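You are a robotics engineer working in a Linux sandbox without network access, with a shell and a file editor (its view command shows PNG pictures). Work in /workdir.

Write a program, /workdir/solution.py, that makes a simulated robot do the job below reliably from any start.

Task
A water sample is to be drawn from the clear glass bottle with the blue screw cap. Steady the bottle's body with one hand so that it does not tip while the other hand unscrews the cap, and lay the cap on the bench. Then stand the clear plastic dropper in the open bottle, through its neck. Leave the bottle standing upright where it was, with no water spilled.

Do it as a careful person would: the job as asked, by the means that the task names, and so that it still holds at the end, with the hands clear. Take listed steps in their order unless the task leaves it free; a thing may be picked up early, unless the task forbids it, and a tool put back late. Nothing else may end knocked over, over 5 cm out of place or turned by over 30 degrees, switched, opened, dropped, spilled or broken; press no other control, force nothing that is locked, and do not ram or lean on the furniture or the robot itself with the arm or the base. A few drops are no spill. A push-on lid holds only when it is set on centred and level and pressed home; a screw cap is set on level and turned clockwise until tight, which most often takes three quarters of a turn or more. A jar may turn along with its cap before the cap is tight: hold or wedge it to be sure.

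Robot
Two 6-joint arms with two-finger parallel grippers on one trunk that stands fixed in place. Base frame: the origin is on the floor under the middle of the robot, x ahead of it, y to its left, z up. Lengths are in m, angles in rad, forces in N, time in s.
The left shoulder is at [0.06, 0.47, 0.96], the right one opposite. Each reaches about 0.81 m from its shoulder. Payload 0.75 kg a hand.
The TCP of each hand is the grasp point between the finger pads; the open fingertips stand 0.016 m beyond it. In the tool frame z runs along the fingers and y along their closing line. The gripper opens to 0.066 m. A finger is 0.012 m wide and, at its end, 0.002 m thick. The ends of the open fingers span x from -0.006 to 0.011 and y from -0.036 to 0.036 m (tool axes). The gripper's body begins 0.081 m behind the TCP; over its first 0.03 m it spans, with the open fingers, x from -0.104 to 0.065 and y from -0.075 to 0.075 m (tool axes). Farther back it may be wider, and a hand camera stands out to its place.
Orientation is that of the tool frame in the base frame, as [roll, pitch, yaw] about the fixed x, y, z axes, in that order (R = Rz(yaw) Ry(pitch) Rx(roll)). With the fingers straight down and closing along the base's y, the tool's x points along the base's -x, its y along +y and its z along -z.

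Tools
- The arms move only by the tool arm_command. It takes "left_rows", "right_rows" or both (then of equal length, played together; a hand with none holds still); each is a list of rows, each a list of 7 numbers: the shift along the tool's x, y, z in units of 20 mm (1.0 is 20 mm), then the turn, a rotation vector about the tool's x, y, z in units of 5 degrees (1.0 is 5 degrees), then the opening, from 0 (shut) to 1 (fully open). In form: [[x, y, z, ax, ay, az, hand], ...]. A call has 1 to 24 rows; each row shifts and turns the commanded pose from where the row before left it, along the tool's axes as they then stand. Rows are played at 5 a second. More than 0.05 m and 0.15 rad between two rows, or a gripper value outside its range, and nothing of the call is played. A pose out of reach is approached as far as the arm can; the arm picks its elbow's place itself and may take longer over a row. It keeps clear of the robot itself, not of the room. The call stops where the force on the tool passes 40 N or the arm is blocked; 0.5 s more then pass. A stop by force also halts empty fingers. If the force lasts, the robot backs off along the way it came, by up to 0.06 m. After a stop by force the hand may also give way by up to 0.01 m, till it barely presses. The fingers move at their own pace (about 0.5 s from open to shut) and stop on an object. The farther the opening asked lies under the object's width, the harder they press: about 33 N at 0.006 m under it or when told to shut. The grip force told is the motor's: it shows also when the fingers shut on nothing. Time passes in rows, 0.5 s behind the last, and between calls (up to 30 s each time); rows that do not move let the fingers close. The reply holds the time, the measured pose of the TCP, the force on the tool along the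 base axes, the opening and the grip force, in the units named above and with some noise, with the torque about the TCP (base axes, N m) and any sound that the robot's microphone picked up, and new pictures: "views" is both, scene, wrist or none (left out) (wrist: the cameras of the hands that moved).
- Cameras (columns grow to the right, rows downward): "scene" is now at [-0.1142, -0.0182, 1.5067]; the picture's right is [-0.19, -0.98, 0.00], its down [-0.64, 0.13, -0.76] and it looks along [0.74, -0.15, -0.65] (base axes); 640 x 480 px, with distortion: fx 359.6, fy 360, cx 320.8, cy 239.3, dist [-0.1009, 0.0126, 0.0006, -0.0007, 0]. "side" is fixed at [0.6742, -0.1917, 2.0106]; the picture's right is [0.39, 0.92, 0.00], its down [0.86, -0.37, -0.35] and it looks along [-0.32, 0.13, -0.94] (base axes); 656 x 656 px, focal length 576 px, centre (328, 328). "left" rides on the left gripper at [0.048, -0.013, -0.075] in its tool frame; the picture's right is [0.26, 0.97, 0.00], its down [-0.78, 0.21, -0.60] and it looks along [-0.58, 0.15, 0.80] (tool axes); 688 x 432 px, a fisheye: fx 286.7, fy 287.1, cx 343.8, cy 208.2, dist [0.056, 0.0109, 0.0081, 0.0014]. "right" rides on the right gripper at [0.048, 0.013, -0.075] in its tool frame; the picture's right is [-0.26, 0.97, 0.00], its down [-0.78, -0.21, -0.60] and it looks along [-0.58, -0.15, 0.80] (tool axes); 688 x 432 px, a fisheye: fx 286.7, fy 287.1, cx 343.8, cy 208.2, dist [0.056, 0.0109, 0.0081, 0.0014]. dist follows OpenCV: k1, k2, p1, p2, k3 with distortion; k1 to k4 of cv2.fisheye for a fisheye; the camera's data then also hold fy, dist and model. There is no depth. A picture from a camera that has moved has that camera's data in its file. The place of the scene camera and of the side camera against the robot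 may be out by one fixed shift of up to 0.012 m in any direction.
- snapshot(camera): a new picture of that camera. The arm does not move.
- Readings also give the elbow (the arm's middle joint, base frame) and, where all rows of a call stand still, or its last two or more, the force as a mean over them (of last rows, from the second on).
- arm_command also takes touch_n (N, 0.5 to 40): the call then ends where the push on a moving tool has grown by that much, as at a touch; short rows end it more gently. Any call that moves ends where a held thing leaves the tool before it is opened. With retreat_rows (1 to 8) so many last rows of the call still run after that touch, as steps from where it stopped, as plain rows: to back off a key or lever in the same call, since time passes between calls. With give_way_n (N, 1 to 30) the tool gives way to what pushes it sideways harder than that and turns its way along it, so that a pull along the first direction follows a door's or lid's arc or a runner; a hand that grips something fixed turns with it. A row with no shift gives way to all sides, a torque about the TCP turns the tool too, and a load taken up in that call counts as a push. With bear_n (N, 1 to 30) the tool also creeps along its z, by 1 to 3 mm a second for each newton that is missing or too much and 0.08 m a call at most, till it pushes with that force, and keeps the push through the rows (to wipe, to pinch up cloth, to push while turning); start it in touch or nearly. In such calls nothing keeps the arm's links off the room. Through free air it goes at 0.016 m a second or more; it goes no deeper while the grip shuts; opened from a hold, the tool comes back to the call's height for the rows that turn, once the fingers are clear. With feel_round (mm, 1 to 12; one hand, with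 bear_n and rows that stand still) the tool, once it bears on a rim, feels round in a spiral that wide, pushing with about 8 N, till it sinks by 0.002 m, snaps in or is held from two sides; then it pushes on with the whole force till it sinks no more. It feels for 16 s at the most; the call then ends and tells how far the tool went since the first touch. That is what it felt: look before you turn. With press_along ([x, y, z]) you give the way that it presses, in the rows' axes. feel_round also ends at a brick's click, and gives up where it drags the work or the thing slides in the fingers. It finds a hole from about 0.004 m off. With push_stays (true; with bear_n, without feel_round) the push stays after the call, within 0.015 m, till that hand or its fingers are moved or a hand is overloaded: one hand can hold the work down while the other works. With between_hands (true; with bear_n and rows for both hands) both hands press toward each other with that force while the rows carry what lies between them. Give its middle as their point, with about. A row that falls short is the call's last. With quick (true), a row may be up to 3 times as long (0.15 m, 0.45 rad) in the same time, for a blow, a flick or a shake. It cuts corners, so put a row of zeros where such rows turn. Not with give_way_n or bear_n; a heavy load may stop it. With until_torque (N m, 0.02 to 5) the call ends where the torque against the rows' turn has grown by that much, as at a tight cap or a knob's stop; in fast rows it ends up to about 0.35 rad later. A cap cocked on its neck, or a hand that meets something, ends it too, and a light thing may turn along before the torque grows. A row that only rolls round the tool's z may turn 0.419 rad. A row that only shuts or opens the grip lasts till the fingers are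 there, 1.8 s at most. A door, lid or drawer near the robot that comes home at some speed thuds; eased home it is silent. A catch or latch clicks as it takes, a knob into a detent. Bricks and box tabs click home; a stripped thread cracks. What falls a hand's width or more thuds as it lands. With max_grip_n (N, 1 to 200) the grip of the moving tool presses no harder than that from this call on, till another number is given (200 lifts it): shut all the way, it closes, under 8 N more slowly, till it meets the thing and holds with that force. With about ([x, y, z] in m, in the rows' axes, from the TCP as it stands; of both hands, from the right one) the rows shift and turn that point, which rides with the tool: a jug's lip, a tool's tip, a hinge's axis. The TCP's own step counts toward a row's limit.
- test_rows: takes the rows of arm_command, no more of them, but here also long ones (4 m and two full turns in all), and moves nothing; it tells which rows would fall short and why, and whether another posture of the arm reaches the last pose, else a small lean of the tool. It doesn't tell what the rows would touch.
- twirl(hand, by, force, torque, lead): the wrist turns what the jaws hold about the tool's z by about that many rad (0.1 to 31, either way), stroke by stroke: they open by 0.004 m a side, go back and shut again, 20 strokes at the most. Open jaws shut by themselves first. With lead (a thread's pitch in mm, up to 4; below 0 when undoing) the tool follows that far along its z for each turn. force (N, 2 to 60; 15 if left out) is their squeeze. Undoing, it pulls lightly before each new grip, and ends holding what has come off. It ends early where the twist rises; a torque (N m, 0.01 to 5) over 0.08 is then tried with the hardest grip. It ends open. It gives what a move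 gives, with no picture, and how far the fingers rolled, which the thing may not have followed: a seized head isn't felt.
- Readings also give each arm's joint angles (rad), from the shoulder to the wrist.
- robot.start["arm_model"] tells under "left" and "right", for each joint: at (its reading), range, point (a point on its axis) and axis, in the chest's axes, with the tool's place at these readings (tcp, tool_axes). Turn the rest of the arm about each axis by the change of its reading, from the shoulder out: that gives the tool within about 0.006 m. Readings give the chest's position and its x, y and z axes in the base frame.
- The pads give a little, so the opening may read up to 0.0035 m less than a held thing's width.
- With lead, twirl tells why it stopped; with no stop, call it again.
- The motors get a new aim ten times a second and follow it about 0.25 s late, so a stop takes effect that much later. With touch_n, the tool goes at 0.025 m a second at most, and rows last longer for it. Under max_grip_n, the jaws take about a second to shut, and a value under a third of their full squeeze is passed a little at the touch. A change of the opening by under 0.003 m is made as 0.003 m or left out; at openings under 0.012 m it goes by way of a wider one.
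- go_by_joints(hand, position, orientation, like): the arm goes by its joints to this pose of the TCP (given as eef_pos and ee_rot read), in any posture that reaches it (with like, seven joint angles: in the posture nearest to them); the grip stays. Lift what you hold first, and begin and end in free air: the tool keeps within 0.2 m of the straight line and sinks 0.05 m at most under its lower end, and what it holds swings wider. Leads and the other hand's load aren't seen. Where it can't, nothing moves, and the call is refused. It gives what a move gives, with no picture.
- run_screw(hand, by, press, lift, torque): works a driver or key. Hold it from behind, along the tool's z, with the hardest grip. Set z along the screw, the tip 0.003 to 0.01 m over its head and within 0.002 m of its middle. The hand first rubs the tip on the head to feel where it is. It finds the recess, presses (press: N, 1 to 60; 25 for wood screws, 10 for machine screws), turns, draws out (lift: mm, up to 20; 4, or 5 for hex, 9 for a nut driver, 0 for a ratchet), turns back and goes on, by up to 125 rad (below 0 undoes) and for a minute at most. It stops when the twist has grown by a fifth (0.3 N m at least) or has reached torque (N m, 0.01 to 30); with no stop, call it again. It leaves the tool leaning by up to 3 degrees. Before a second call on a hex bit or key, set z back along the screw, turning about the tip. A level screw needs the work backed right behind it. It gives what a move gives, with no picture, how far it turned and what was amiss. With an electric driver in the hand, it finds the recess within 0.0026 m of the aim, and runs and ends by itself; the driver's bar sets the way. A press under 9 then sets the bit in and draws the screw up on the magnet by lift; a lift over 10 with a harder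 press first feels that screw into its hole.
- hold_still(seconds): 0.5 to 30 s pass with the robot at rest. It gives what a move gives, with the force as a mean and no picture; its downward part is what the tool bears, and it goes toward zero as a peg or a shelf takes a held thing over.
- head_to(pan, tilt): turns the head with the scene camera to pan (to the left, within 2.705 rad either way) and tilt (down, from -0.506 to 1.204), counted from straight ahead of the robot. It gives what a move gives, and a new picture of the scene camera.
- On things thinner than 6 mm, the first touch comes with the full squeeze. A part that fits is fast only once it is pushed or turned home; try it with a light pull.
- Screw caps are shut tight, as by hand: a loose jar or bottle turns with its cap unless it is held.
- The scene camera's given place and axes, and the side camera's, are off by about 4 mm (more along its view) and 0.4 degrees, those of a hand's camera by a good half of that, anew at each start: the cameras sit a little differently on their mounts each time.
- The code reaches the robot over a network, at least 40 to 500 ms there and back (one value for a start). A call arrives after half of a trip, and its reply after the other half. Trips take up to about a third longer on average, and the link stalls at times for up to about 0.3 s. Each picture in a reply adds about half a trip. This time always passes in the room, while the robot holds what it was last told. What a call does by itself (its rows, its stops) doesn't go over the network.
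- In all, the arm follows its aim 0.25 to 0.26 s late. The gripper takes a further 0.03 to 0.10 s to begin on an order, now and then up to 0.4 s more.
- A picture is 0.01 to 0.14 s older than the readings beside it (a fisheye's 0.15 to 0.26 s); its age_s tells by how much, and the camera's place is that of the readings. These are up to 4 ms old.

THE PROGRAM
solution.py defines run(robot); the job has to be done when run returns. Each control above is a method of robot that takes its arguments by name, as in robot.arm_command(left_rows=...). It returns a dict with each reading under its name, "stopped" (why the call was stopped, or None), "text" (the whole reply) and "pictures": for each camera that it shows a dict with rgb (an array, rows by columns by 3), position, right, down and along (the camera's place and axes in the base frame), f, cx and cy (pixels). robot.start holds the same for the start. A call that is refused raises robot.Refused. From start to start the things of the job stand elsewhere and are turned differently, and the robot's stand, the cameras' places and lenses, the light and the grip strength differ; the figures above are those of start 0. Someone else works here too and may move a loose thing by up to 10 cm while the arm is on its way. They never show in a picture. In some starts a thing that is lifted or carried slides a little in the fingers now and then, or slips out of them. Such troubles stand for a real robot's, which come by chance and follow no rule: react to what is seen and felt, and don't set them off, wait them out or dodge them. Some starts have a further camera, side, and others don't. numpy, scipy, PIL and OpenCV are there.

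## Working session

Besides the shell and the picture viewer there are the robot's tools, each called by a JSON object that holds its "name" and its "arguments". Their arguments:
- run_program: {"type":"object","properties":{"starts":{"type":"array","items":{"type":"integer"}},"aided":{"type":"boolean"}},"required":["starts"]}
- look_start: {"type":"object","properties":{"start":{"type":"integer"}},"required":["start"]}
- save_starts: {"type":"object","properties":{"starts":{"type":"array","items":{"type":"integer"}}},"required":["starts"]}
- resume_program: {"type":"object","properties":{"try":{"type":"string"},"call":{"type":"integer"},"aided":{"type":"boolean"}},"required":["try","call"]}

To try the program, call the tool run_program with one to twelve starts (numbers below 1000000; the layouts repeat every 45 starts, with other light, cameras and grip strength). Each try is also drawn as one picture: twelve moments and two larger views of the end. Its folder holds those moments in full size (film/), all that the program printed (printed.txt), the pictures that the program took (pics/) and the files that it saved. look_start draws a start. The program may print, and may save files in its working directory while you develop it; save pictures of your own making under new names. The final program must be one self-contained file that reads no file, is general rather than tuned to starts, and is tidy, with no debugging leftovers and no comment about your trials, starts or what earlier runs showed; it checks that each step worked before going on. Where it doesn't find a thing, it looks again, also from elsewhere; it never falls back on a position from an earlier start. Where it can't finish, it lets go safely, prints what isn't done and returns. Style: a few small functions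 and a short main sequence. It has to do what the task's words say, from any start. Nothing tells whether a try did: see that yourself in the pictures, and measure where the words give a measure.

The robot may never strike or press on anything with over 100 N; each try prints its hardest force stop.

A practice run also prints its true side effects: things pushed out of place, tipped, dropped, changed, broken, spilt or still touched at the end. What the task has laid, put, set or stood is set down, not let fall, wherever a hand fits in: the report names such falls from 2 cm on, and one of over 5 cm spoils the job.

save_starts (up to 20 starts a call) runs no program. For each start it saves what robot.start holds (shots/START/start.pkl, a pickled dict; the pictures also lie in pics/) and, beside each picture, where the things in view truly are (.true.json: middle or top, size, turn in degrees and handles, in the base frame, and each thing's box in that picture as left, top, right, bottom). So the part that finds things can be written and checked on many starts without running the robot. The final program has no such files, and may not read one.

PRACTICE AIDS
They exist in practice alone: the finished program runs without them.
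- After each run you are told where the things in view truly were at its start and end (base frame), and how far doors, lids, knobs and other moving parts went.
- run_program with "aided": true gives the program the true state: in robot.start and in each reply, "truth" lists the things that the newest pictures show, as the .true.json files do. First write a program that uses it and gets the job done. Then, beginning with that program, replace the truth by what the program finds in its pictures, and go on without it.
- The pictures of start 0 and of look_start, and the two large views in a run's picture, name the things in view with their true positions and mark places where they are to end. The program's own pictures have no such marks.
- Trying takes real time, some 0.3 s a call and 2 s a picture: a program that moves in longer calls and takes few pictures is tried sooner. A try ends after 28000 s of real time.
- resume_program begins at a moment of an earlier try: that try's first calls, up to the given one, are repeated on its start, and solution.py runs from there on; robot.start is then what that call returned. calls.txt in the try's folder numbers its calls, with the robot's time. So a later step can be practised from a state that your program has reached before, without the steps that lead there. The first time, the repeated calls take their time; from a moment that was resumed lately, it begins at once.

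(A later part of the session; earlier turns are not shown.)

{"name": "run_program", "arguments": {"starts": [2000,2001,2002,2003,2004,2005,2006,2007,2008,2009,2010,2011]}}

```text
start 2000: the program ran to its end; ended at 558 s after 325 calls; force stops 0; side effects: none; picture: runs/029_start2000/film.png
truly, at the start (base frame, m): lab bottle middle [0.57, 0.13, 0.978], turned 138.0 degrees; dropper middle [0.471, -0.015, 0.917], turned 36.0 degrees; bench scale tare button middle [0.534, 0.595, 0.929], slid to -0.0 (shut 0.0, open 0.002); nail brush middle [0.58, 0.38, 0.927], turned 0.0 degrees; sampling spoon middle [0.586, 0.474, 0.914], turned 5.0 degrees; sponge middle [0.57, 0.28, 0.926]; bench scale middle [0.62, 0.65, 0.919], turned -90.0 degrees; cap middle [0.57, 0.13, 1.039], turned 138.0 degrees
truly, at the end (base frame, m): lab bottle middle [0.575, 0.126, 0.978], turned 141.0 degrees; dropper middle [0.578, 0.125, 0.993], turned 142.0 degrees; cap middle [0.459, 0.322, 0.923], turned 163.0 degrees; nail brush middle [0.58, 0.38, 0.927], turned 0.0 degrees; sampling spoon middle [0.586, 0.474, 0.914], turned 5.0 degrees; sponge middle [0.57, 0.28, 0.926]; bench scale middle [0.62, 0.65, 0.919], turned -90.0 degrees
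truly, parts that move: bench scale tare button slides from 0 (shut) to 2 (open) mm: -0 at the start, -0 to -0 on the way, -0 at the end
Trouble: the bottle slid in the fingers.
Trouble: the dropper is not in the hand.

start 2001: the program ran to its end; ended at 409 s after 224 calls; force stops 0; side effects: none; picture: runs/029_start2001/film.png
truly, at the start (base frame, m): lab bottle middle [0.582, -0.127, 0.978], turned 38.0 degrees; dropper middle [0.421, -0.106, 0.917], turned -89.0 degrees; soil core middle [0.562, 0.542, 0.939], turned -91.0 degrees; soil core middle [0.562, 0.62, 0.939], turned -98.0 degrees; soil core middle [0.638, 0.542, 0.939], turned -70.0 degrees; soil core middle [0.562, 0.698, 0.939], turned -105.0 degrees; core tray middle [0.6, 0.62, 0.918], turned -90.0 degrees; bench scale middle [0.62, 0.35, 0.919], turned -90.0 degrees; soil core middle [0.638, 0.62, 0.939], turned -77.0 degrees
truly, at the end (base frame, m): lab bottle middle [0.594, -0.124, 0.978], turned 40.0 degrees; dropper middle [0.591, -0.121, 0.993], turned -100.0 degrees; cap middle [0.503, -0.335, 0.923], turned 170.0 degrees; soil core middle [0.562, 0.542, 0.939], turned -91.0 degrees; soil core middle [0.562, 0.62, 0.939], turned -98.0 degrees; soil core middle [0.562, 0.698, 0.939], turned -105.0 degrees; soil core middle [0.638, 0.542, 0.939], turned -70.0 degrees; core tray middle [0.6, 0.62, 0.918], turned -90.0 degrees; bench scale middle [0.62, 0.35, 0.919], turned -90.0 degrees; soil core middle [0.638, 0.62, 0.939], turned -77.0 degrees
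truly, parts that move: bench scale tare button slides from 0 (shut) to 2 (open) mm: -0 at the start, -0 to -0 on the way, -0 at the end

start 2002: the program ran to its end; ended at 352 s after 218 calls; force stops 0; side effects: none; picture: runs/029_start2002/film.png
truly, at the start (base frame, m): lab bottle middle [0.56, 0.094, 0.978], turned -41.0 degrees; dropper middle [0.351, 0.085, 0.917], turned 22.0 degrees; bench scale tare button middle [0.534, 0.595, 0.929], slid to -0.0 (shut 0.0, open 0.002); nail brush middle [0.58, 0.38, 0.927], turned 0.0 degrees; sampling spoon middle [0.586, 0.474, 0.914], turned 5.0 degrees; sponge middle [0.57, 0.28, 0.926]; bench scale middle [0.62, 0.65, 0.919], turned -90.0 degrees
truly, at the end (base frame, m): lab bottle middle [0.558, 0.093, 0.978], turned -41.0 degrees; dropper middle [0.557, 0.091, 0.992], turned 122.0 degrees; bench scale tare button middle [0.534, 0.595, 0.929], slid to -0.0 (shut 0.0, open 0.002); nail brush middle [0.58, 0.38, 0.927], turned 0.0 degrees; sampling spoon middle [0.586, 0.474, 0.914], turned 5.0 degrees; sponge middle [0.57, 0.28, 0.926]; cap middle [0.473, -0.144, 0.923], turned 65.0 degrees; bench scale middle [0.62, 0.65, 0.919], turned -90.0 degrees
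truly, parts that move: bench scale tare button slides from 0 (shut) to 2 (open) mm: -0 at the start, -0 to -0 on the way, -0 at the end

start 2003: the program ran to its end; ended at 311 s after 198 calls; force stops 0; side effects: none; picture: runs/029_start2003/film.png
truly, at the start (base frame, m): lab bottle middle [0.4, 0.017, 0.978], turned -8.0 degrees; dropper middle [0.373, -0.118, 0.917], turned 120.0 degrees; bench scale tare button middle [0.534, 0.495, 0.929], slid to -0.0 (shut 0.0, open 0.002); sampling spoon middle [0.586, 0.374, 0.914], turned 5.0 degrees; bench scale middle [0.62, 0.55, 0.919], turned -90.0 degrees; nail brush middle [0.58, 0.28, 0.927], turned 0.0 degrees; soil core middle [0.562, 0.742, 0.939], turned -91.0 degrees
truly, at the end (base frame, m): lab bottle middle [0.402, 0.018, 0.978], turned -10.0 degrees; dropper middle [0.402, 0.014, 0.992], turned 98.0 degrees; bench scale tare button middle [0.534, 0.495, 0.929], slid to -0.0 (shut 0.0, open 0.002); cap middle [0.393, 0.218, 0.923], turned 22.0 degrees; sampling spoon middle [0.586, 0.374, 0.914], turned 5.0 degrees; bench scale middle [0.62, 0.55, 0.919], turned -90.0 degrees; nail brush middle [0.58, 0.28, 0.927], turned 0.0 degrees; soil core middle [0.562, 0.742, 0.939], turned -91.0 degrees
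truly, parts that move: bench scale tare button slides from 0 (shut) to 2 (open) mm: -0 at the start, -0 to -0 on the way, -0 at the end

start 2004: the program ran to its end; ended at 353 s after 224 calls; force stops 0; side effects: none; picture: runs/029_start2004/film.png
truly, at the start (base frame, m): lab bottle middle [0.512, 0.07, 0.978], turned -51.0 degrees; dropper middle [0.302, -0.035, 0.917], turned 108.0 degrees; bench scale tare button middle [0.534, 0.495, 0.929], slid to -0.0 (shut 0.0, open 0.002); sampling spoon middle [0.586, 0.374, 0.914], turned 5.0 degrees; bench scale middle [0.62, 0.55, 0.919], turned -90.0 degrees; nail brush middle [0.58, 0.28, 0.927], turned 0.0 degrees; soil core middle [0.562, 0.742, 0.939], turned -91.0 degrees
truly, at the end (base frame, m): lab bottle middle [0.511, 0.074, 0.978], turned -53.0 degrees; dropper middle [0.508, 0.075, 0.992], turned 77.0 degrees; bench scale tare button middle [0.534, 0.495, 0.929], slid to -0.0 (shut 0.0, open 0.002); cap middle [0.456, 0.246, 0.923], turned -14.0 degrees; sampling spoon middle [0.586, 0.374, 0.914], turned 5.0 degrees; bench scale middle [0.62, 0.55, 0.919], turned -90.0 degrees; nail brush middle [0.58, 0.28, 0.927], turned 0.0 degrees; soil core middle [0.562, 0.742, 0.939], turned -91.0 degrees
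truly, parts that move: bench scale tare button slides from 0 (shut) to 2 (open) mm: -0 at the start, -0 to -0 on the way, -0 at the end
Trouble: the dropper is not where it was seen.

start 2005: the program ran to its end; ended at 457 s after 246 calls; force stops 0; side effects: none; picture: runs/029_start2005/film.png
truly, at the start (base frame, m): lab bottle middle [0.475, -0.1, 0.978], turned 105.0 degrees; dropper middle [0.442, 0.141, 0.917], turned -167.0 degrees; bench scale tare button middle [0.534, 0.595, 0.929], slid to -0.0 (shut 0.0, open 0.002); nail brush middle [0.58, 0.38, 0.927], turned 0.0 degrees; sampling spoon middle [0.586, 0.474, 0.914], turned 5.0 degrees; sponge middle [0.57, 0.28, 0.926]; cap middle [0.475, -0.1, 1.039], turned 105.0 degrees; bench scale middle [0.62, 0.65, 0.919], turned -90.0 degrees
truly, at the end (base frame, m): lab bottle middle [0.479, -0.1, 0.978], turned 108.0 degrees; dropper middle [0.475, -0.101, 0.992], turned 86.0 degrees; bench scale tare button middle [0.534, 0.595, 0.929], slid to -0.0 (shut 0.0, open 0.002); nail brush middle [0.58, 0.38, 0.927], turned 0.0 degrees; sampling spoon middle [0.586, 0.474, 0.914], turned 5.0 degrees; sponge middle [0.57, 0.28, 0.926]; bench scale middle [0.62, 0.65, 0.919], turned -90.0 degrees
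truly, parts that move: bench scale tare button slides from 0 (shut) to 2 (open) mm: -0 at the start, -0 to -0 on the way, -0 at the end
Trouble: the dropper is not in the hand.

start 2006: the program ran to its end; ended at 519 s after 264 calls; force stops 0; side effects: none; picture: runs/029_start2006/film.png
truly, at the start (base frame, m): lab bottle middle [0.606, -0.13, 0.978], turned -140.0 degrees; dropper middle [0.409, -0.001, 0.917], turned 160.0 degrees; bench scale tare button middle [0.534, 0.395, 0.929], slid to -0.0 (shut 0.0, open 0.002); soil core middle [0.562, 0.642, 0.939], turned -91.0 degrees; bench scale middle [0.62, 0.45, 0.919], turned -90.0 degrees; soil core middle [0.562, 0.72, 0.939], turned -98.0 degrees; soil core middle [0.638, 0.642, 0.939], turned -70.0 degrees; sampling spoon middle [0.586, 0.274, 0.914], turned 5.0 degrees
truly, at the end (base frame, m): lab bottle middle [0.613, -0.123, 0.978], turned -141.0 degrees; dropper middle [0.61, -0.128, 0.992], turned 102.0 degrees; bench scale tare button middle [0.534, 0.395, 0.929], slid to -0.0 (shut 0.0, open 0.002); soil core middle [0.562, 0.642, 0.939], turned -91.0 degrees; cap middle [0.555, -0.281, 0.923], turned -3.0 degrees; bench scale middle [0.62, 0.45, 0.919], turned -90.0 degrees; sampling spoon middle [0.586, 0.274, 0.914], turned 5.0 degrees; soil core middle [0.638, 0.642, 0.939], turned -70.0 degrees
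truly, parts that move: bench scale tare button slides from 0 (shut) to 2 (open) mm: -0 at the start, -0 to -0 on the way, -0 at the end

start 2007: the program ran to its end; ended at 414 s after 265 calls; force stops 0; side effects: none; picture: runs/029_start2007/film.png
truly, at the start (base frame, m): lab bottle middle [0.56, 0.157, 0.978], turned 161.0 degrees; dropper middle [0.398, 0.174, 0.917], turned -2.0 degrees; bench scale tare button middle [0.534, 0.595, 0.929], slid to -0.0 (shut 0.0, open 0.002); nail brush middle [0.58, 0.38, 0.927], turned 0.0 degrees; sampling spoon middle [0.586, 0.474, 0.914], turned 5.0 degrees; sponge middle [0.57, 0.28, 0.926]; cap middle [0.56, 0.157, 1.039], turned 161.0 degrees; bench scale middle [0.62, 0.65, 0.919], turned -90.0 degrees
truly, at the end (base frame, m): lab bottle middle [0.561, 0.161, 0.978], turned 162.0 degrees; dropper middle [0.556, 0.162, 0.992], turned 13.0 degrees; bench scale tare button middle [0.534, 0.595, 0.929], slid to -0.0 (shut 0.0, open 0.002); nail brush middle [0.58, 0.38, 0.927], turned 0.0 degrees; sampling spoon middle [0.586, 0.474, 0.914], turned 5.0 degrees; sponge middle [0.57, 0.28, 0.926]; cap middle [0.472, -0.139, 0.923], turned -94.0 degrees; bench scale middle [0.62, 0.65, 0.919], turned -90.0 degrees
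truly, parts that move: bench scale tare button slides from 0 (shut) to 2 (open) mm: -0 at the start, -0 to -0 on the way, -0 at the end
Trouble: the bottle slid in the fingers.
Trouble: the bottle slid in the fingers.

start 2008: the program ran to its end; ended at 367 s after 231 calls; force stops 0; side effects: none; picture: runs/029_start2008/film.png
truly, at the start (base frame, m): lab bottle middle [0.634, -0.215, 0.978], turned 146.0 degrees; dropper middle [0.395, -0.042, 0.917], turned -37.0 degrees; soil core middle [0.562, 0.542, 0.939], turned -91.0 degrees; bench scale tare button middle [0.534, 0.295, 0.929], slid to -0.0 (shut 0.0, open 0.002); soil core middle [0.562, 0.62, 0.939], turned -98.0 degrees; soil core middle [0.638, 0.542, 0.939], turned -70.0 degrees; soil core middle [0.562, 0.698, 0.939], turned -105.0 degrees; core tray middle [0.6, 0.62, 0.918], turned -90.0 degrees; bench scale middle [0.62, 0.35, 0.919], turned -90.0 degrees; soil core middle [0.638, 0.62, 0.939], turned -77.0 degrees; cap middle [0.634, -0.215, 1.039], turned 146.0 degrees
truly, at the end (base frame, m): lab bottle middle [0.641, -0.211, 0.978], turned 155.0 degrees; dropper middle [0.642, -0.209, 0.993], turned -120.0 degrees; cap middle [0.52, -0.37, 0.923], turned -63.0 degrees; soil core middle [0.562, 0.542, 0.939], turned -91.0 degrees; bench scale tare button middle [0.534, 0.295, 0.929], slid to -0.0 (shut 0.0, open 0.002); soil core middle [0.562, 0.62, 0.939], turned -98.0 degrees; soil core middle [0.638, 0.542, 0.939], turned -70.0 degrees; soil core middle [0.562, 0.698, 0.939], turned -105.0 degrees; bench scale middle [0.62, 0.35, 0.919], turned -90.0 degrees; core tray middle [0.6, 0.62, 0.918], turned -90.0 degrees; soil core middle [0.638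, 0.62, 0.939], turned -77.0 degrees
truly, parts that move: bench scale tare button slides from 0 (shut) to 2 (open) mm: -0 at the start, -0 to -0 on the way, -0 at the end

start 2009: the program ran to its end; ended at 409 s after 226 calls; force stops 0; side effects: none; picture: runs/029_start2009/film.png
truly, at the start (base frame, m): lab bottle middle [0.433, -0.206, 0.978], turned 67.0 degrees; dropper middle [0.465, -0.047, 0.917], turned -20.0 degrees; cap middle [0.433, -0.206, 1.039], turned 67.0 degrees; bench scale tare button middle [0.534, 0.495, 0.929], slid to -0.0 (shut 0.0, open 0.002); sampling spoon middle [0.586, 0.374, 0.914], turned 5.0 degrees; bench scale middle [0.62, 0.55, 0.919], turned -90.0 degrees; nail brush middle [0.58, 0.28, 0.927], turned 0.0 degrees; soil core middle [0.562, 0.742, 0.939], turned -91.0 degrees
truly, at the end (base frame, m): lab bottle middle [0.431, -0.206, 0.978], turned 65.0 degrees; dropper middle [0.432, -0.205, 0.993], turned -90.0 degrees; bench scale tare button middle [0.534, 0.495, 0.929], slid to -0.0 (shut 0.0, open 0.002); sampling spoon middle [0.586, 0.374, 0.914], turned 5.0 degrees; bench scale middle [0.62, 0.55, 0.919], turned -90.0 degrees; nail brush middle [0.58, 0.28, 0.927], turned 0.0 degrees; cap middle [0.34, -0.105, 0.923], turned -130.0 degrees; soil core middle [0.562, 0.742, 0.939], turned -91.0 degrees
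truly, parts that move: bench scale tare button slides from 0 (shut) to 2 (open) mm: -0 at the start, -0 to -0 on the way, -0 at the end
Trouble: the dropper is not where it was seen.

start 2010: the program ran to its end; ended at 601 s after 329 calls; force stops 0; side effects: none; picture: runs/029_start2010/film.png
truly, at the start (base frame, m): lab bottle middle [0.504, -0.019, 0.978], turned -173.0 degrees; dropper middle [0.352, 0.007, 0.917], turned -171.0 degrees; bench scale tare button middle [0.534, 0.395, 0.929], slid to -0.0 (shut 0.0, open 0.002); soil core middle [0.562, 0.642, 0.939], turned -91.0 degrees; bench scale middle [0.62, 0.45, 0.919], turned -90.0 degrees; soil core middle [0.562, 0.72, 0.939], turned -98.0 degrees; soil core middle [0.638, 0.642, 0.939], turned -70.0 degrees; sampling spoon middle [0.586, 0.274, 0.914], turned 5.0 degrees
truly, at the end (base frame, m): lab bottle middle [0.508, -0.024, 0.978], turned 179.0 degrees; dropper middle [0.505, -0.017, 0.992], turned -134.0 degrees; soil core middle [0.562, 0.642, 0.939], turned -91.0 degrees; cap middle [0.461, -0.212, 0.923], turned -67.0 degrees; bench scale middle [0.62, 0.45, 0.919], turned -90.0 degrees; soil core middle [0.562, 0.72, 0.939], turned -98.0 degrees; soil core middle [0.638, 0.642, 0.939], turned -70.0 degrees; sampling spoon middle [0.586, 0.274, 0.914], turned 5.0 degrees
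truly, parts that move: bench scale tare button slides from 0 (shut) to 2 (open) mm: -0 at the start, -0 to -0 on the way, -0 at the end
Trouble: the bottle slid in the fingers.
Trouble: the bottle slid in the fingers.
Trouble: what the left hand held has slipped out.
Trouble: the dropper is not in the hand.

start 2011: the program ran to its end; ended at 397 s after 212 calls; force stops 0; side effects: none; picture: runs/029_start2011/film.png
truly, at the start (base frame, m): lab bottle middle [0.586, -0.1, 0.978], turned 11.0 degrees; dropper middle [0.359, 0.072, 0.917], turned 96.0 degrees; bench scale tare button middle [0.584, 0.545, 0.929], slid to -0.0 (shut 0.0, open 0.002); nail brush middle [0.63, 0.33, 0.927], turned 0.0 degrees; sampling spoon middle [0.636, 0.424, 0.914], turned 5.0 degrees
truly, at the end (base frame, m): lab bottle middle [0.587, -0.096, 0.978], turned 12.0 degrees; dropper middle [0.588, -0.099, 0.992], turned 155.0 degrees; cap middle [0.437, 0.274, 0.923], turned 60.0 degrees; bench scale tare button middle [0.584, 0.545, 0.929], slid to -0.0 (shut 0.0, open 0.002); nail brush middle [0.63, 0.33, 0.927], turned 0.0 degrees; sampling spoon middle [0.636, 0.424, 0.914], turned 5.0 degrees
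truly, parts that move: bench scale tare button slides from 0 (shut) to 2 (open) mm: -0 at the start, -0 to -0 on the way, -0 at the end
```

View /workdir/runs/029_start2005/film.png

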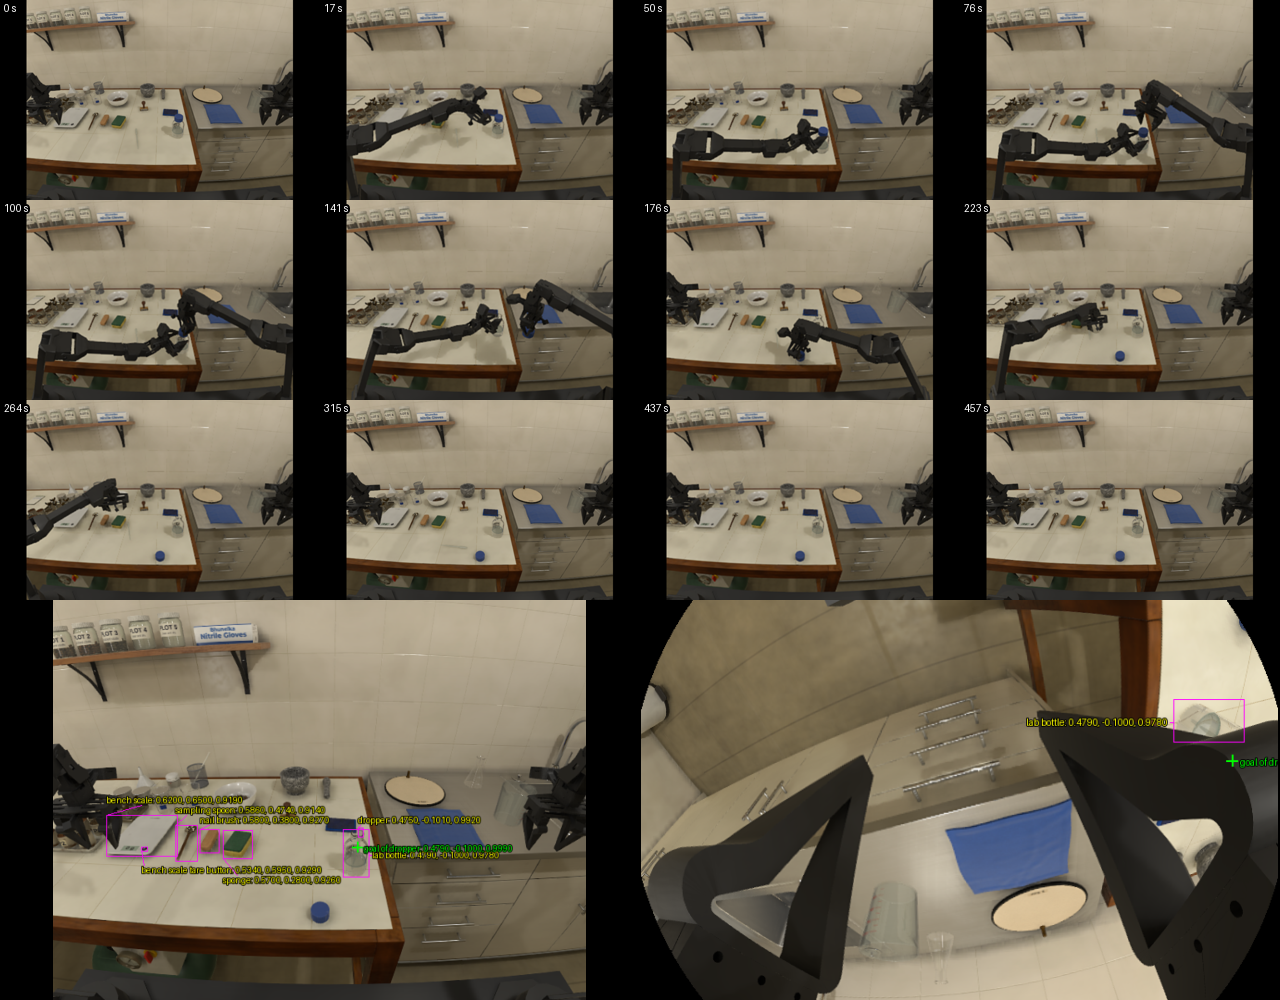

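View /workdir/runs/029_start2010/film.png

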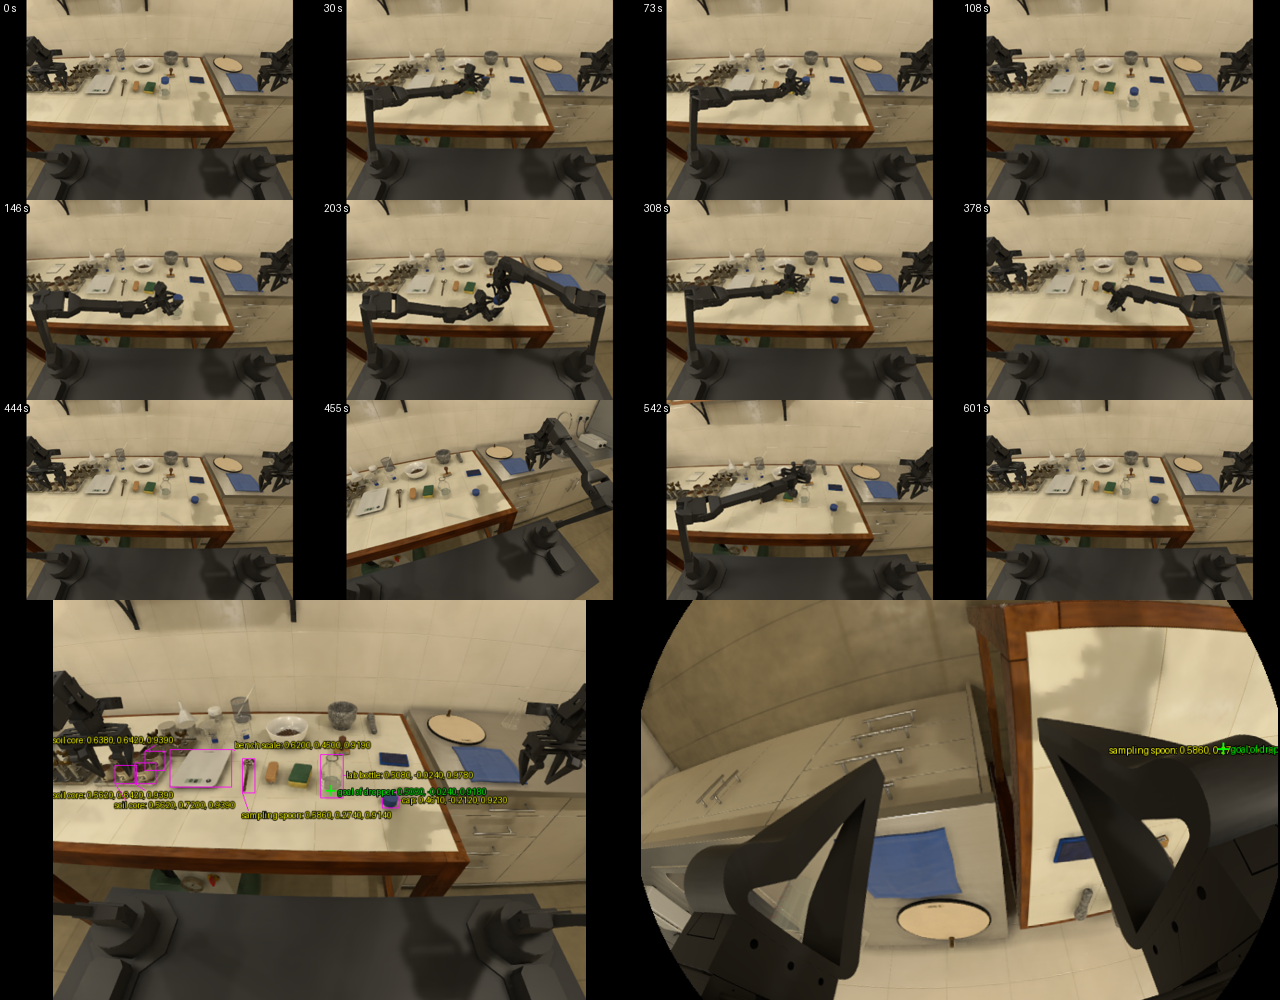

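{"name": "run_program", "arguments": {"starts": [2012,2013,2014,2015,2016,2017,2018,2019,2020,2021,2022,2023]}}

```text
start 2012: the program ran to its end; ended at 601 s after 357 calls; force stops 0; side effects: none; picture: runs/030_start2012/film.png
truly, at the start (base frame, m): lab bottle middle [0.582, -0.066, 0.978], turned -94.0 degrees; dropper middle [0.409, -0.034, 0.917], turned -113.0 degrees; bench scale tare button middle [0.584, 0.445, 0.929], slid to -0.0 (shut 0.0, open 0.002); bench scale middle [0.67, 0.5, 0.919], turned -90.0 degrees; soil core middle [0.612, 0.692, 0.939], turned -91.0 degrees
truly, at the end (base frame, m): lab bottle middle [0.586, -0.057, 0.978], turned -161.0 degrees; dropper middle [0.579, -0.056, 0.992], turned -4.0 degrees; bench scale tare button middle [0.584, 0.445, 0.929], slid to -0.0 (shut 0.0, open 0.002); cap middle [0.536, -0.268, 0.923], turned -24.0 degrees
truly, parts that move: bench scale tare button slides from 0 (shut) to 2 (open) mm: -0 at the start, -0 to -0 on the way, -0 at the end
Trouble: the bottle slid in the fingers.
Trouble: the bottle slid in the fingers.
Trouble: what the right hand held has slipped out.
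Trouble: what the right hand held has slipped out.

start 2013: the program ran to its end; ended at 387 s after 235 calls; force stops 0; side effects: none; picture: runs/030_start2013/film.png
truly, at the start (base frame, m): lab bottle middle [0.45, 0.081, 0.978], turned -81.0 degrees; dropper middle [0.292, -0.006, 0.917], turned 68.0 degrees; bench scale tare button middle [0.534, 0.445, 0.929], slid to -0.0 (shut 0.0, open 0.002); bench scale middle [0.62, 0.5, 0.919], turned -90.0 degrees; soil core middle [0.562, 0.692, 0.939], turned -91.0 degrees; sampling spoon middle [0.586, 0.324, 0.914], turned 5.0 degrees; cap middle [0.45, 0.081, 1.039], turned -81.0 degrees; nail brush middle [0.58, 0.23, 0.927], turned 0.0 degrees
truly, at the end (base frame, m): lab bottle middle [0.453, 0.086, 0.978], turned -80.0 degrees; dropper middle [0.448, 0.083, 0.992], turned -3.0 degrees; bench scale tare button middle [0.534, 0.445, 0.929], slid to -0.0 (shut 0.0, open 0.002); cap middle [0.476, 0.227, 0.923], turned -43.0 degrees; bench scale middle [0.62, 0.5, 0.919], turned -90.0 degrees; soil core middle [0.562, 0.692, 0.939], turned -91.0 degrees; sampling spoon middle [0.586, 0.324, 0.914], turned 5.0 degrees; nail brush middle [0.58, 0.23, 0.927], turned 0.0 degrees
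truly, parts that move: bench scale tare button slides from 0 (shut) to 2 (open) mm: -0 at the start, -0 to -0 on the way, -0 at the end
Trouble: the bottle slid in the fingers.
Trouble: what the right hand held has slipped out.

start 2014: the program ran to its end; ended at 389 s after 237 calls; force stops 0; side effects: none; picture: runs/030_start2014/film.png
truly, at the start (base frame, m): lab bottle middle [0.575, -0.163, 0.978], turned -9.0 degrees; dropper middle [0.357, -0.111, 0.917], turned -110.0 degrees; bench scale tare button middle [0.534, 0.395, 0.929], slid to -0.0 (shut 0.0, open 0.002); soil core middle [0.562, 0.642, 0.939], turned -91.0 degrees; bench scale middle [0.62, 0.45, 0.919], turned -90.0 degrees; soil core middle [0.562, 0.72, 0.939], turned -98.0 degrees; cap middle [0.575, -0.163, 1.039], turned -9.0 degrees; soil core middle [0.638, 0.642, 0.939], turned -70.0 degrees; sampling spoon middle [0.586, 0.274, 0.914], turned 5.0 degrees
truly, at the end (base frame, m): lab bottle middle [0.576, -0.159, 0.978], turned -12.0 degrees; dropper middle [0.577, -0.159, 0.992], turned 157.0 degrees; bench scale tare button middle [0.534, 0.395, 0.929], slid to -0.0 (shut 0.0, open 0.002); cap middle [0.385, 0.23, 0.923], turned 38.0 degrees; soil core middle [0.562, 0.642, 0.939], turned -91.0 degrees; bench scale middle [0.62, 0.45, 0.919], turned -90.0 degrees; soil core middle [0.562, 0.72, 0.939], turned -98.0 degrees; sampling spoon middle [0.586, 0.274, 0.914], turned 5.0 degrees; soil core middle [0.638, 0.642, 0.939], turned -70.0 degrees
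truly, parts that move: bench scale tare button slides from 0 (shut) to 2 (open) mm: -0 at the start, -0 to -0 on the way, -0 at the end
Trouble: what the right hand held has slipped out.

start 2015: the program ran to its end; ended at 307 s after 202 calls; force stops 0; side effects: none; picture: runs/030_start2015/film.png
truly, at the start (base frame, m): lab bottle middle [0.497, -0.065, 0.978], turned 105.0 degrees; dropper middle [0.359, -0.119, 0.917], turned 34.0 degrees; bench scale tare button middle [0.534, 0.495, 0.929], slid to -0.0 (shut 0.0, open 0.002); sampling spoon middle [0.586, 0.374, 0.914], turned 5.0 degrees; bench scale middle [0.62, 0.55, 0.919], turned -90.0 degrees; nail brush middle [0.58, 0.28, 0.927], turned 0.0 degrees; soil core middle [0.562, 0.742, 0.939], turned -91.0 degrees
truly, at the end (base frame, m): lab bottle middle [0.496, -0.065, 0.978], turned 105.0 degrees; dropper middle [0.495, -0.066, 0.992], turned -110.0 degrees; bench scale tare button middle [0.534, 0.495, 0.929], slid to -0.0 (shut 0.0, open 0.002); cap middle [0.465, 0.221, 0.923], turned 138.0 degrees; sampling spoon middle [0.586, 0.374, 0.914], turned 5.0 degrees; bench scale middle [0.62, 0.55, 0.919], turned -90.0 degrees; nail brush middle [0.58, 0.28, 0.927], turned 0.0 degrees
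truly, parts that move: bench scale tare button slides from 0 (shut) to 2 (open) mm: -0 at the start, -0 to -0 on the way, -0 at the end

start 2016: the program ran to its end; ended at 547 s after 334 calls; force stops 0; side effects: none; picture: runs/030_start2016/film.png
truly, at the start (base frame, m): lab bottle middle [0.647, 0.224, 0.978], turned -115.0 degrees; dropper middle [0.412, 0.057, 0.917], turned 44.0 degrees; sponge middle [0.62, 0.43, 0.926]; nail brush middle [0.63, 0.53, 0.927], turned 0.0 degrees; cap middle [0.647, 0.224, 1.039], turned -115.0 degrees
truly, at the end (base frame, m): lab bottle middle [0.652, 0.218, 0.978], turned -111.0 degrees; dropper middle [0.647, 0.216, 0.992], turned 65.0 degrees; cap middle [0.486, 0.385, 0.923], turned -86.0 degrees; sponge middle [0.62, 0.43, 0.926]; nail brush middle [0.63, 0.53, 0.927], turned 0.0 degrees
Trouble: the bottle slid in the fingers.
Trouble: what the right hand held has slipped out.
Trouble: the bottle slid in the fingers.

start 2017: the program ran to its end; ended at 311 s after 195 calls; force stops 0; side effects: none; picture: runs/030_start2017/film.png
truly, at the start (base frame, m): lab bottle middle [0.484, -0.036, 0.978], turned -56.0 degrees; dropper middle [0.361, -0.137, 0.917], turned -86.0 degrees; bench scale tare button middle [0.534, 0.395, 0.929], slid to -0.0 (shut 0.0, open 0.002); soil core middle [0.562, 0.642, 0.939], turned -91.0 degrees; bench scale middle [0.62, 0.45, 0.919], turned -90.0 degrees; soil core middle [0.562, 0.72, 0.939], turned -98.0 degrees; soil core middle [0.638, 0.642, 0.939], turned -70.0 degrees; sampling spoon middle [0.586, 0.274, 0.914], turned 5.0 degrees
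truly, at the end (base frame, m): lab bottle middle [0.486, -0.034, 0.978], turned -57.0 degrees; dropper middle [0.483, -0.037, 0.992], turned 55.0 degrees; bench scale tare button middle [0.534, 0.395, 0.929], slid to -0.0 (shut 0.0, open 0.002); cap middle [0.437, 0.199, 0.923], turned -23.0 degrees; soil core middle [0.562, 0.642, 0.939], turned -91.0 degrees; bench scale middle [0.62, 0.45, 0.919], turned -90.0 degrees; soil core middle [0.562, 0.72, 0.939], turned -98.0 degrees
truly, parts that move: bench scale tare button slides from 0 (shut) to 2 (open) mm: -0 at the start, -0 to -0 on the way, -0 at the end

start 2018: the program ran to its end; ended at 453 s after 280 calls; force stops 0; side effects: none; picture: runs/030_start2018/film.png
truly, at the start (base frame, m): lab bottle middle [0.636, 0.154, 0.978], turned -97.0 degrees; dropper middle [0.482, 0.01, 0.917], turned -139.0 degrees; bench scale tare button middle [0.534, 0.595, 0.929], slid to -0.0 (shut 0.0, open 0.002); nail brush middle [0.58, 0.38, 0.927], turned 0.0 degrees; sampling spoon middle [0.586, 0.474, 0.914], turned 5.0 degrees; sponge middle [0.57, 0.28, 0.926]; bench scale middle [0.62, 0.65, 0.919], turned -90.0 degrees
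truly, at the end (base frame, m): lab bottle middle [0.64, 0.151, 0.978], turned -98.0 degrees; dropper middle [0.637, 0.157, 0.992], turned -95.0 degrees; nail brush middle [0.58, 0.38, 0.927], turned 0.0 degrees; sampling spoon middle [0.586, 0.474, 0.914], turned 5.0 degrees; sponge middle [0.57, 0.28, 0.926]; bench scale middle [0.62, 0.65, 0.919], turned -90.0 degrees
truly, parts that move: bench scale tare button slides from 0 (shut) to 2 (open) mm: -0 at the start, -0 to -0 on the way, -0 at the end
Trouble: the dropper is not where it was seen.

start 2019: the program ran to its end; ended at 519 s after 264 calls; force stops 0; side effects: none; picture: runs/030_start2019/film.png
truly, at the start (base frame, m): lab bottle middle [0.59, 0.116, 0.978], turned 169.0 degrees; dropper middle [0.458, 0.042, 0.917], turned -162.0 degrees; sponge middle [0.62, 0.43, 0.926]; nail brush middle [0.63, 0.53, 0.927], turned 0.0 degrees
truly, at the end (base frame, m): lab bottle middle [0.601, 0.109, 0.978], turned 167.0 degrees; dropper middle [0.595, 0.114, 0.992], turned -68.0 degrees; cap middle [0.487, 0.296, 0.923], turned -173.0 degrees; sponge middle [0.62, 0.43, 0.926]; nail brush middle [0.63, 0.53, 0.927], turned 0.0 degrees

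start 2020: the program ran to its end; ended at 412 s after 250 calls; force stops 0; side effects: none; picture: runs/030_start2020/film.png
truly, at the start (base frame, m): lab bottle middle [0.526, -0.109, 0.978], turned 4.0 degrees; dropper middle [0.443, 0.061, 0.917], turned 103.0 degrees; bench scale tare button middle [0.534, 0.495, 0.929], slid to -0.0 (shut 0.0, open 0.002); sampling spoon middle [0.586, 0.374, 0.914], turned 5.0 degrees; bench scale middle [0.62, 0.55, 0.919], turned -90.0 degrees; nail brush middle [0.58, 0.28, 0.927], turned 0.0 degrees; soil core middle [0.562, 0.742, 0.939], turned -91.0 degrees; cap middle [0.526, -0.109, 1.039], turned 4.0 degrees
truly, at the end (base frame, m): lab bottle middle [0.535, -0.1, 0.978], turned 5.0 degrees; dropper middle [0.536, -0.102, 0.992], turned -161.0 degrees; bench scale tare button middle [0.534, 0.495, 0.929], slid to -0.0 (shut 0.0, open 0.002); cap middle [0.524, -0.231, 0.923], turned 142.0 degrees; sampling spoon middle [0.586, 0.374, 0.914], turned 5.0 degrees; bench scale middle [0.62, 0.55, 0.919], turned -90.0 degrees; nail brush middle [0.58, 0.28, 0.927], turned 0.0 degrees; soil core middle [0.562, 0.742, 0.939], turned -91.0 degrees
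truly, parts that move: bench scale tare button slides from 0 (shut) to 2 (open) mm: -0 at the start, -0 to -0 on the way, -0 at the end

start 2021: the program ran to its end; ended at 556 s after 340 calls; force stops 0; side effects: none; picture: runs/030_start2021/film.png
truly, at the start (base frame, m): lab bottle middle [0.598, -0.116, 0.978], turned 169.0 degrees; dropper middle [0.336, 0.046, 0.917], turned -27.0 degrees; bench scale tare button middle [0.534, 0.395, 0.929], slid to -0.0 (shut 0.0, open 0.002); soil core middle [0.562, 0.642, 0.939], turned -91.0 degrees; bench scale middle [0.62, 0.45, 0.919], turned -90.0 degrees; soil core middle [0.562, 0.72, 0.939], turned -98.0 degrees; soil core middle [0.638, 0.642, 0.939], turned -70.0 degrees; sampling spoon middle [0.586, 0.274, 0.914], turned 5.0 degrees
truly, at the end (base frame, m): lab bottle middle [0.595, -0.113, 0.978], turned -175.0 degrees; dropper middle [0.595, -0.115, 0.992], turned 172.0 degrees; cap middle [0.416, 0.264, 0.923], turned -132.0 degrees; bench scale tare button middle [0.534, 0.395, 0.929], slid to -0.0 (shut 0.0, open 0.002); soil core middle [0.562, 0.642, 0.939], turned -91.0 degrees; bench scale middle [0.62, 0.45, 0.919], turned -90.0 degrees; soil core middle [0.638, 0.642, 0.939], turned -70.0 degrees; sampling spoon middle [0.586, 0.274, 0.914], turned 5.0 degrees
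truly, parts that move: bench scale tare button slides from 0 (shut) to 2 (open) mm: -0 at the start, -0 to -0 on the way, -0 at the end; compressor switch turns from 0 (shut) to 90 (open) degrees: 0 at the start, 0 to 0 on the way, 0 at the end
Trouble: the bottle slid in the fingers.
Trouble: the bottle slid in the fingers.
Trouble: what the right hand held has slipped out.
Trouble: the bottle slid in the fingers.

start 2022: the program ran to its end; ended at 448 s after 240 calls; force stops 0; side effects: none; picture: runs/030_start2022/film.png
truly, at the start (base frame, m): lab bottle middle [0.511, -0.028, 0.978], turned 37.0 degrees; dropper middle [0.38, -0.169, 0.917], turned -125.0 degrees; bench scale tare button middle [0.534, 0.395, 0.929], slid to -0.0 (shut 0.0, open 0.002); soil core middle [0.562, 0.642, 0.939], turned -91.0 degrees; bench scale middle [0.62, 0.45, 0.919], turned -90.0 degrees; soil core middle [0.562, 0.72, 0.939], turned -98.0 degrees; soil core middle [0.638, 0.642, 0.939], turned -70.0 degrees; sampling spoon middle [0.586, 0.274, 0.914], turned 5.0 degrees
truly, at the end (base frame, m): lab bottle middle [0.517, -0.023, 0.978], turned 30.0 degrees; dropper middle [0.519, -0.025, 0.993], turned 170.0 degrees; bench scale tare button middle [0.534, 0.395, 0.929], slid to -0.0 (shut 0.0, open 0.002); soil core middle [0.562, 0.642, 0.939], turned -91.0 degrees; cap middle [0.447, 0.186, 0.923], turned 71.0 degrees; bench scale middle [0.62, 0.45, 0.919], turned -90.0 degrees; soil core middle [0.562, 0.72, 0.939], turned -98.0 degrees; sampling spoon middle [0.586, 0.274, 0.914], turned 5.0 degrees; soil core middle [0.638, 0.642, 0.939], turned -70.0 degrees
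truly, parts that move: bench scale tare button slides from 0 (shut) to 2 (open) mm: -0 at the start, -0 to -0 on the way, -0 at the end
Trouble: what the right hand held has slipped out.
Trouble: the bottle slid in the fingers.

start 2023: the program ran to its end; ended at 436 s after 280 calls; force stops 0; side effects: none; picture: runs/030_start2023/film.png
truly, at the start (base frame, m): lab bottle middle [0.56, -0.074, 0.978], turned -86.0 degrees; dropper middle [0.357, 0.02, 0.917], turned 121.0 degrees; bench scale tare button middle [0.534, 0.445, 0.929], slid to -0.0 (shut 0.0, open 0.002); bench scale middle [0.62, 0.5, 0.919], turned -90.0 degrees; soil core middle [0.562, 0.692, 0.939], turned -91.0 degrees; sampling spoon middle [0.586, 0.324, 0.914], turned 5.0 degrees; nail brush middle [0.58, 0.23, 0.927], turned 0.0 degrees
truly, at the end (base frame, m): lab bottle middle [0.562, -0.072, 0.978], turned -88.0 degrees; dropper middle [0.562, -0.067, 0.993], turned -123.0 degrees; bench scale tare button middle [0.534, 0.445, 0.929], slid to -0.0 (shut 0.0, open 0.002); cap middle [0.391, 0.249, 0.923], turned -44.0 degrees; bench scale middle [0.62, 0.5, 0.919], turned -90.0 degrees; soil core middle [0.562, 0.692, 0.939], turned -91.0 degrees; sampling spoon middle [0.586, 0.324, 0.914], turned 5.0 degrees; nail brush middle [0.58, 0.23, 0.927], turned 0.0 degrees
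truly, parts that move: bench scale tare button slides from 0 (shut) to 2 (open) mm: -0 at the start, -0 to -0 on the way, -0 at the end
Trouble: the dropper is not in the hand.
```

View /workdir/runs/030_start2018/film.png

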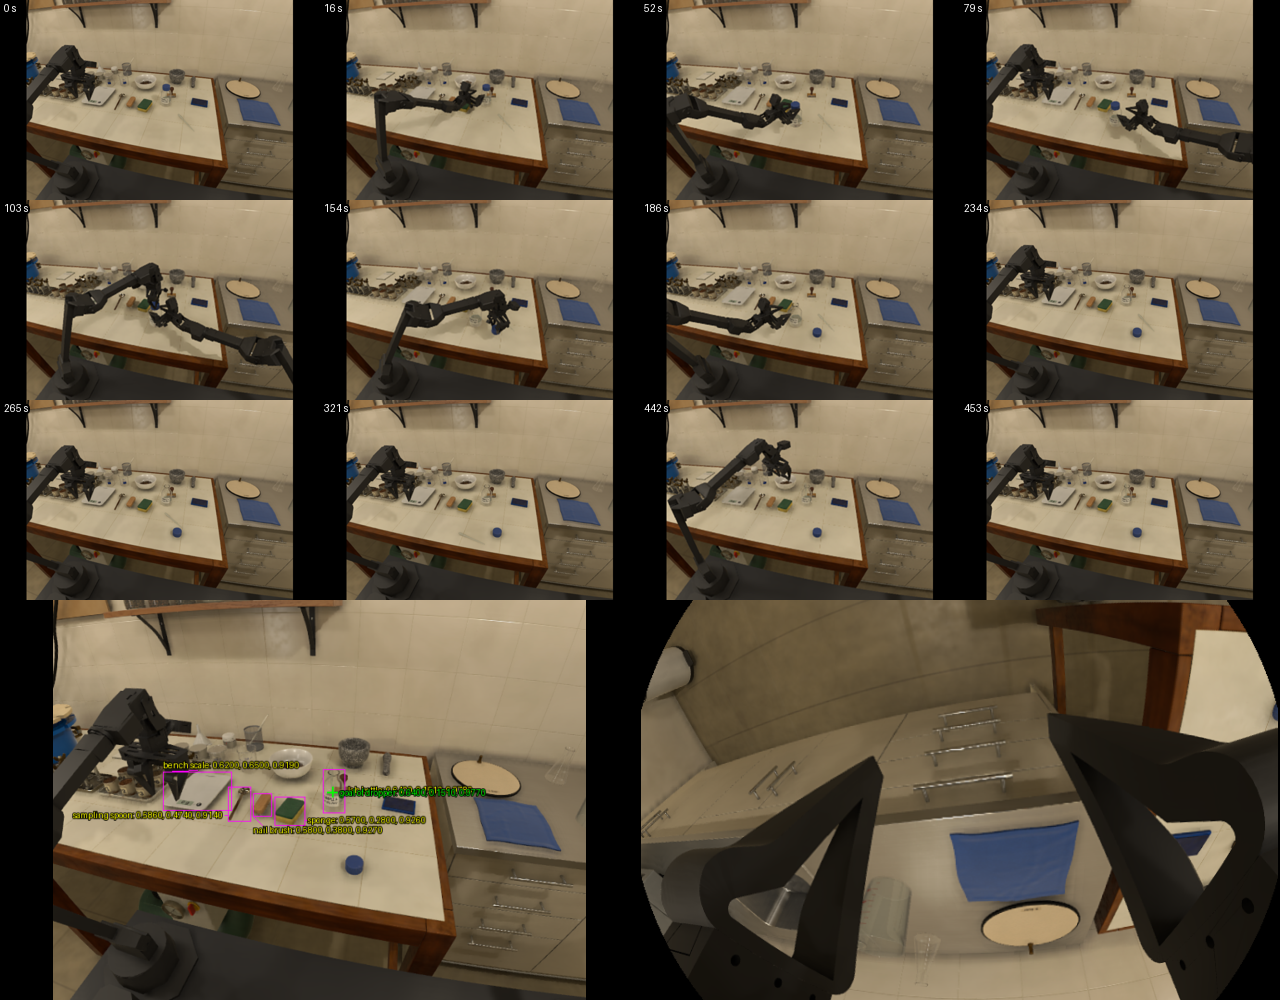

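View /workdir/runs/030_start2012/film.png

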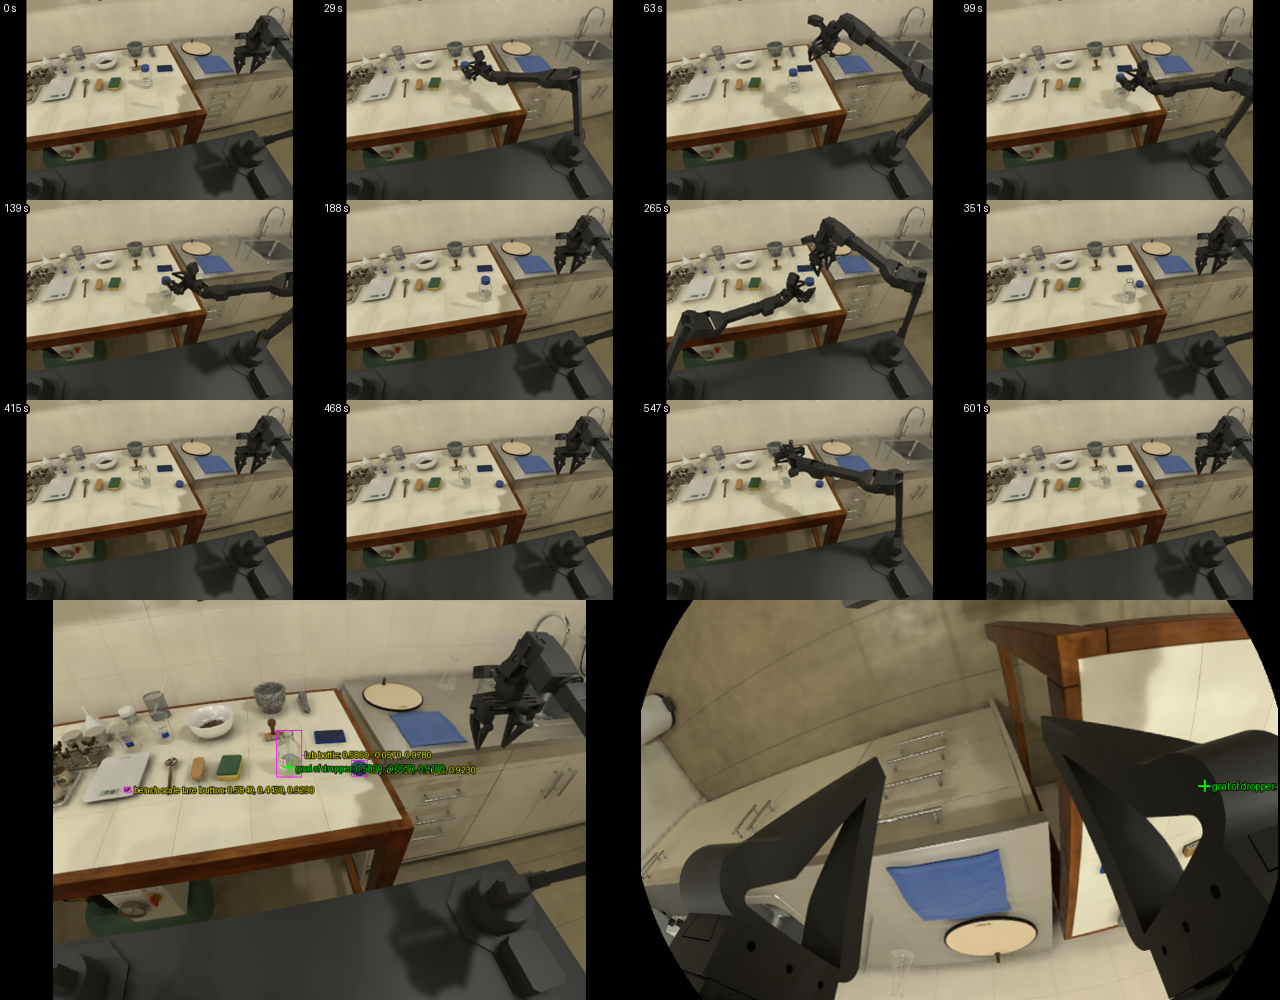

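```bash
cd /workdir/runs/030_start2012; head -5 calls.txt | cut -c1-300; wc -l calls.txt; grep -n -i -E "stop|left the|sound|thud" calls.txt | cut -c1-260 | head -20; ls pics | wc -l; ls pics/*.png | tr '\n' ' '
```

```text
1 1.4 s head_to
2 4.6 s head_to
3 9.9 s arm_command
4 10.0 s snapshot
5 13.0 s arm_command
357 calls.txt
100
pics/000_left.png pics/000_right.png pics/000_scene.png pics/000_side.png pics/001_scene.png pics/002_scene.png pics/005_right.png pics/008_right.png pics/012_right.png pics/042_scene.png pics/045_right.png pics/048_right.png pics/052_right.png pics/081_scene.png pics/083_right.png pics/087_right.png pics/090_right.png pics/107_scene.png pics/109_right.png pics/113_right.png pics/116_right.png pics/130_scene.png pics/132_right.png pics/135_right.png pics/139_right.png pics/167_left.png pics/169_left.png pics/172_left.png pics/184_right.png pics/188_right.png pics/234_scene.png pics/236_right.png pics/239_right.png pics/242_right.png pics/278_scene.png pics/279_scene.png pics/280_scene.png pics/282_right.png pics/286_right.png pics/315_scene.png pics/317_right.png pics/322_right.png pics/342_right.png pics/345_right.png pics/348_right.png pics/351_right.png pics/384_right.png pics/395_right.png pics/398_right.png pics/401_scene.png 
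```

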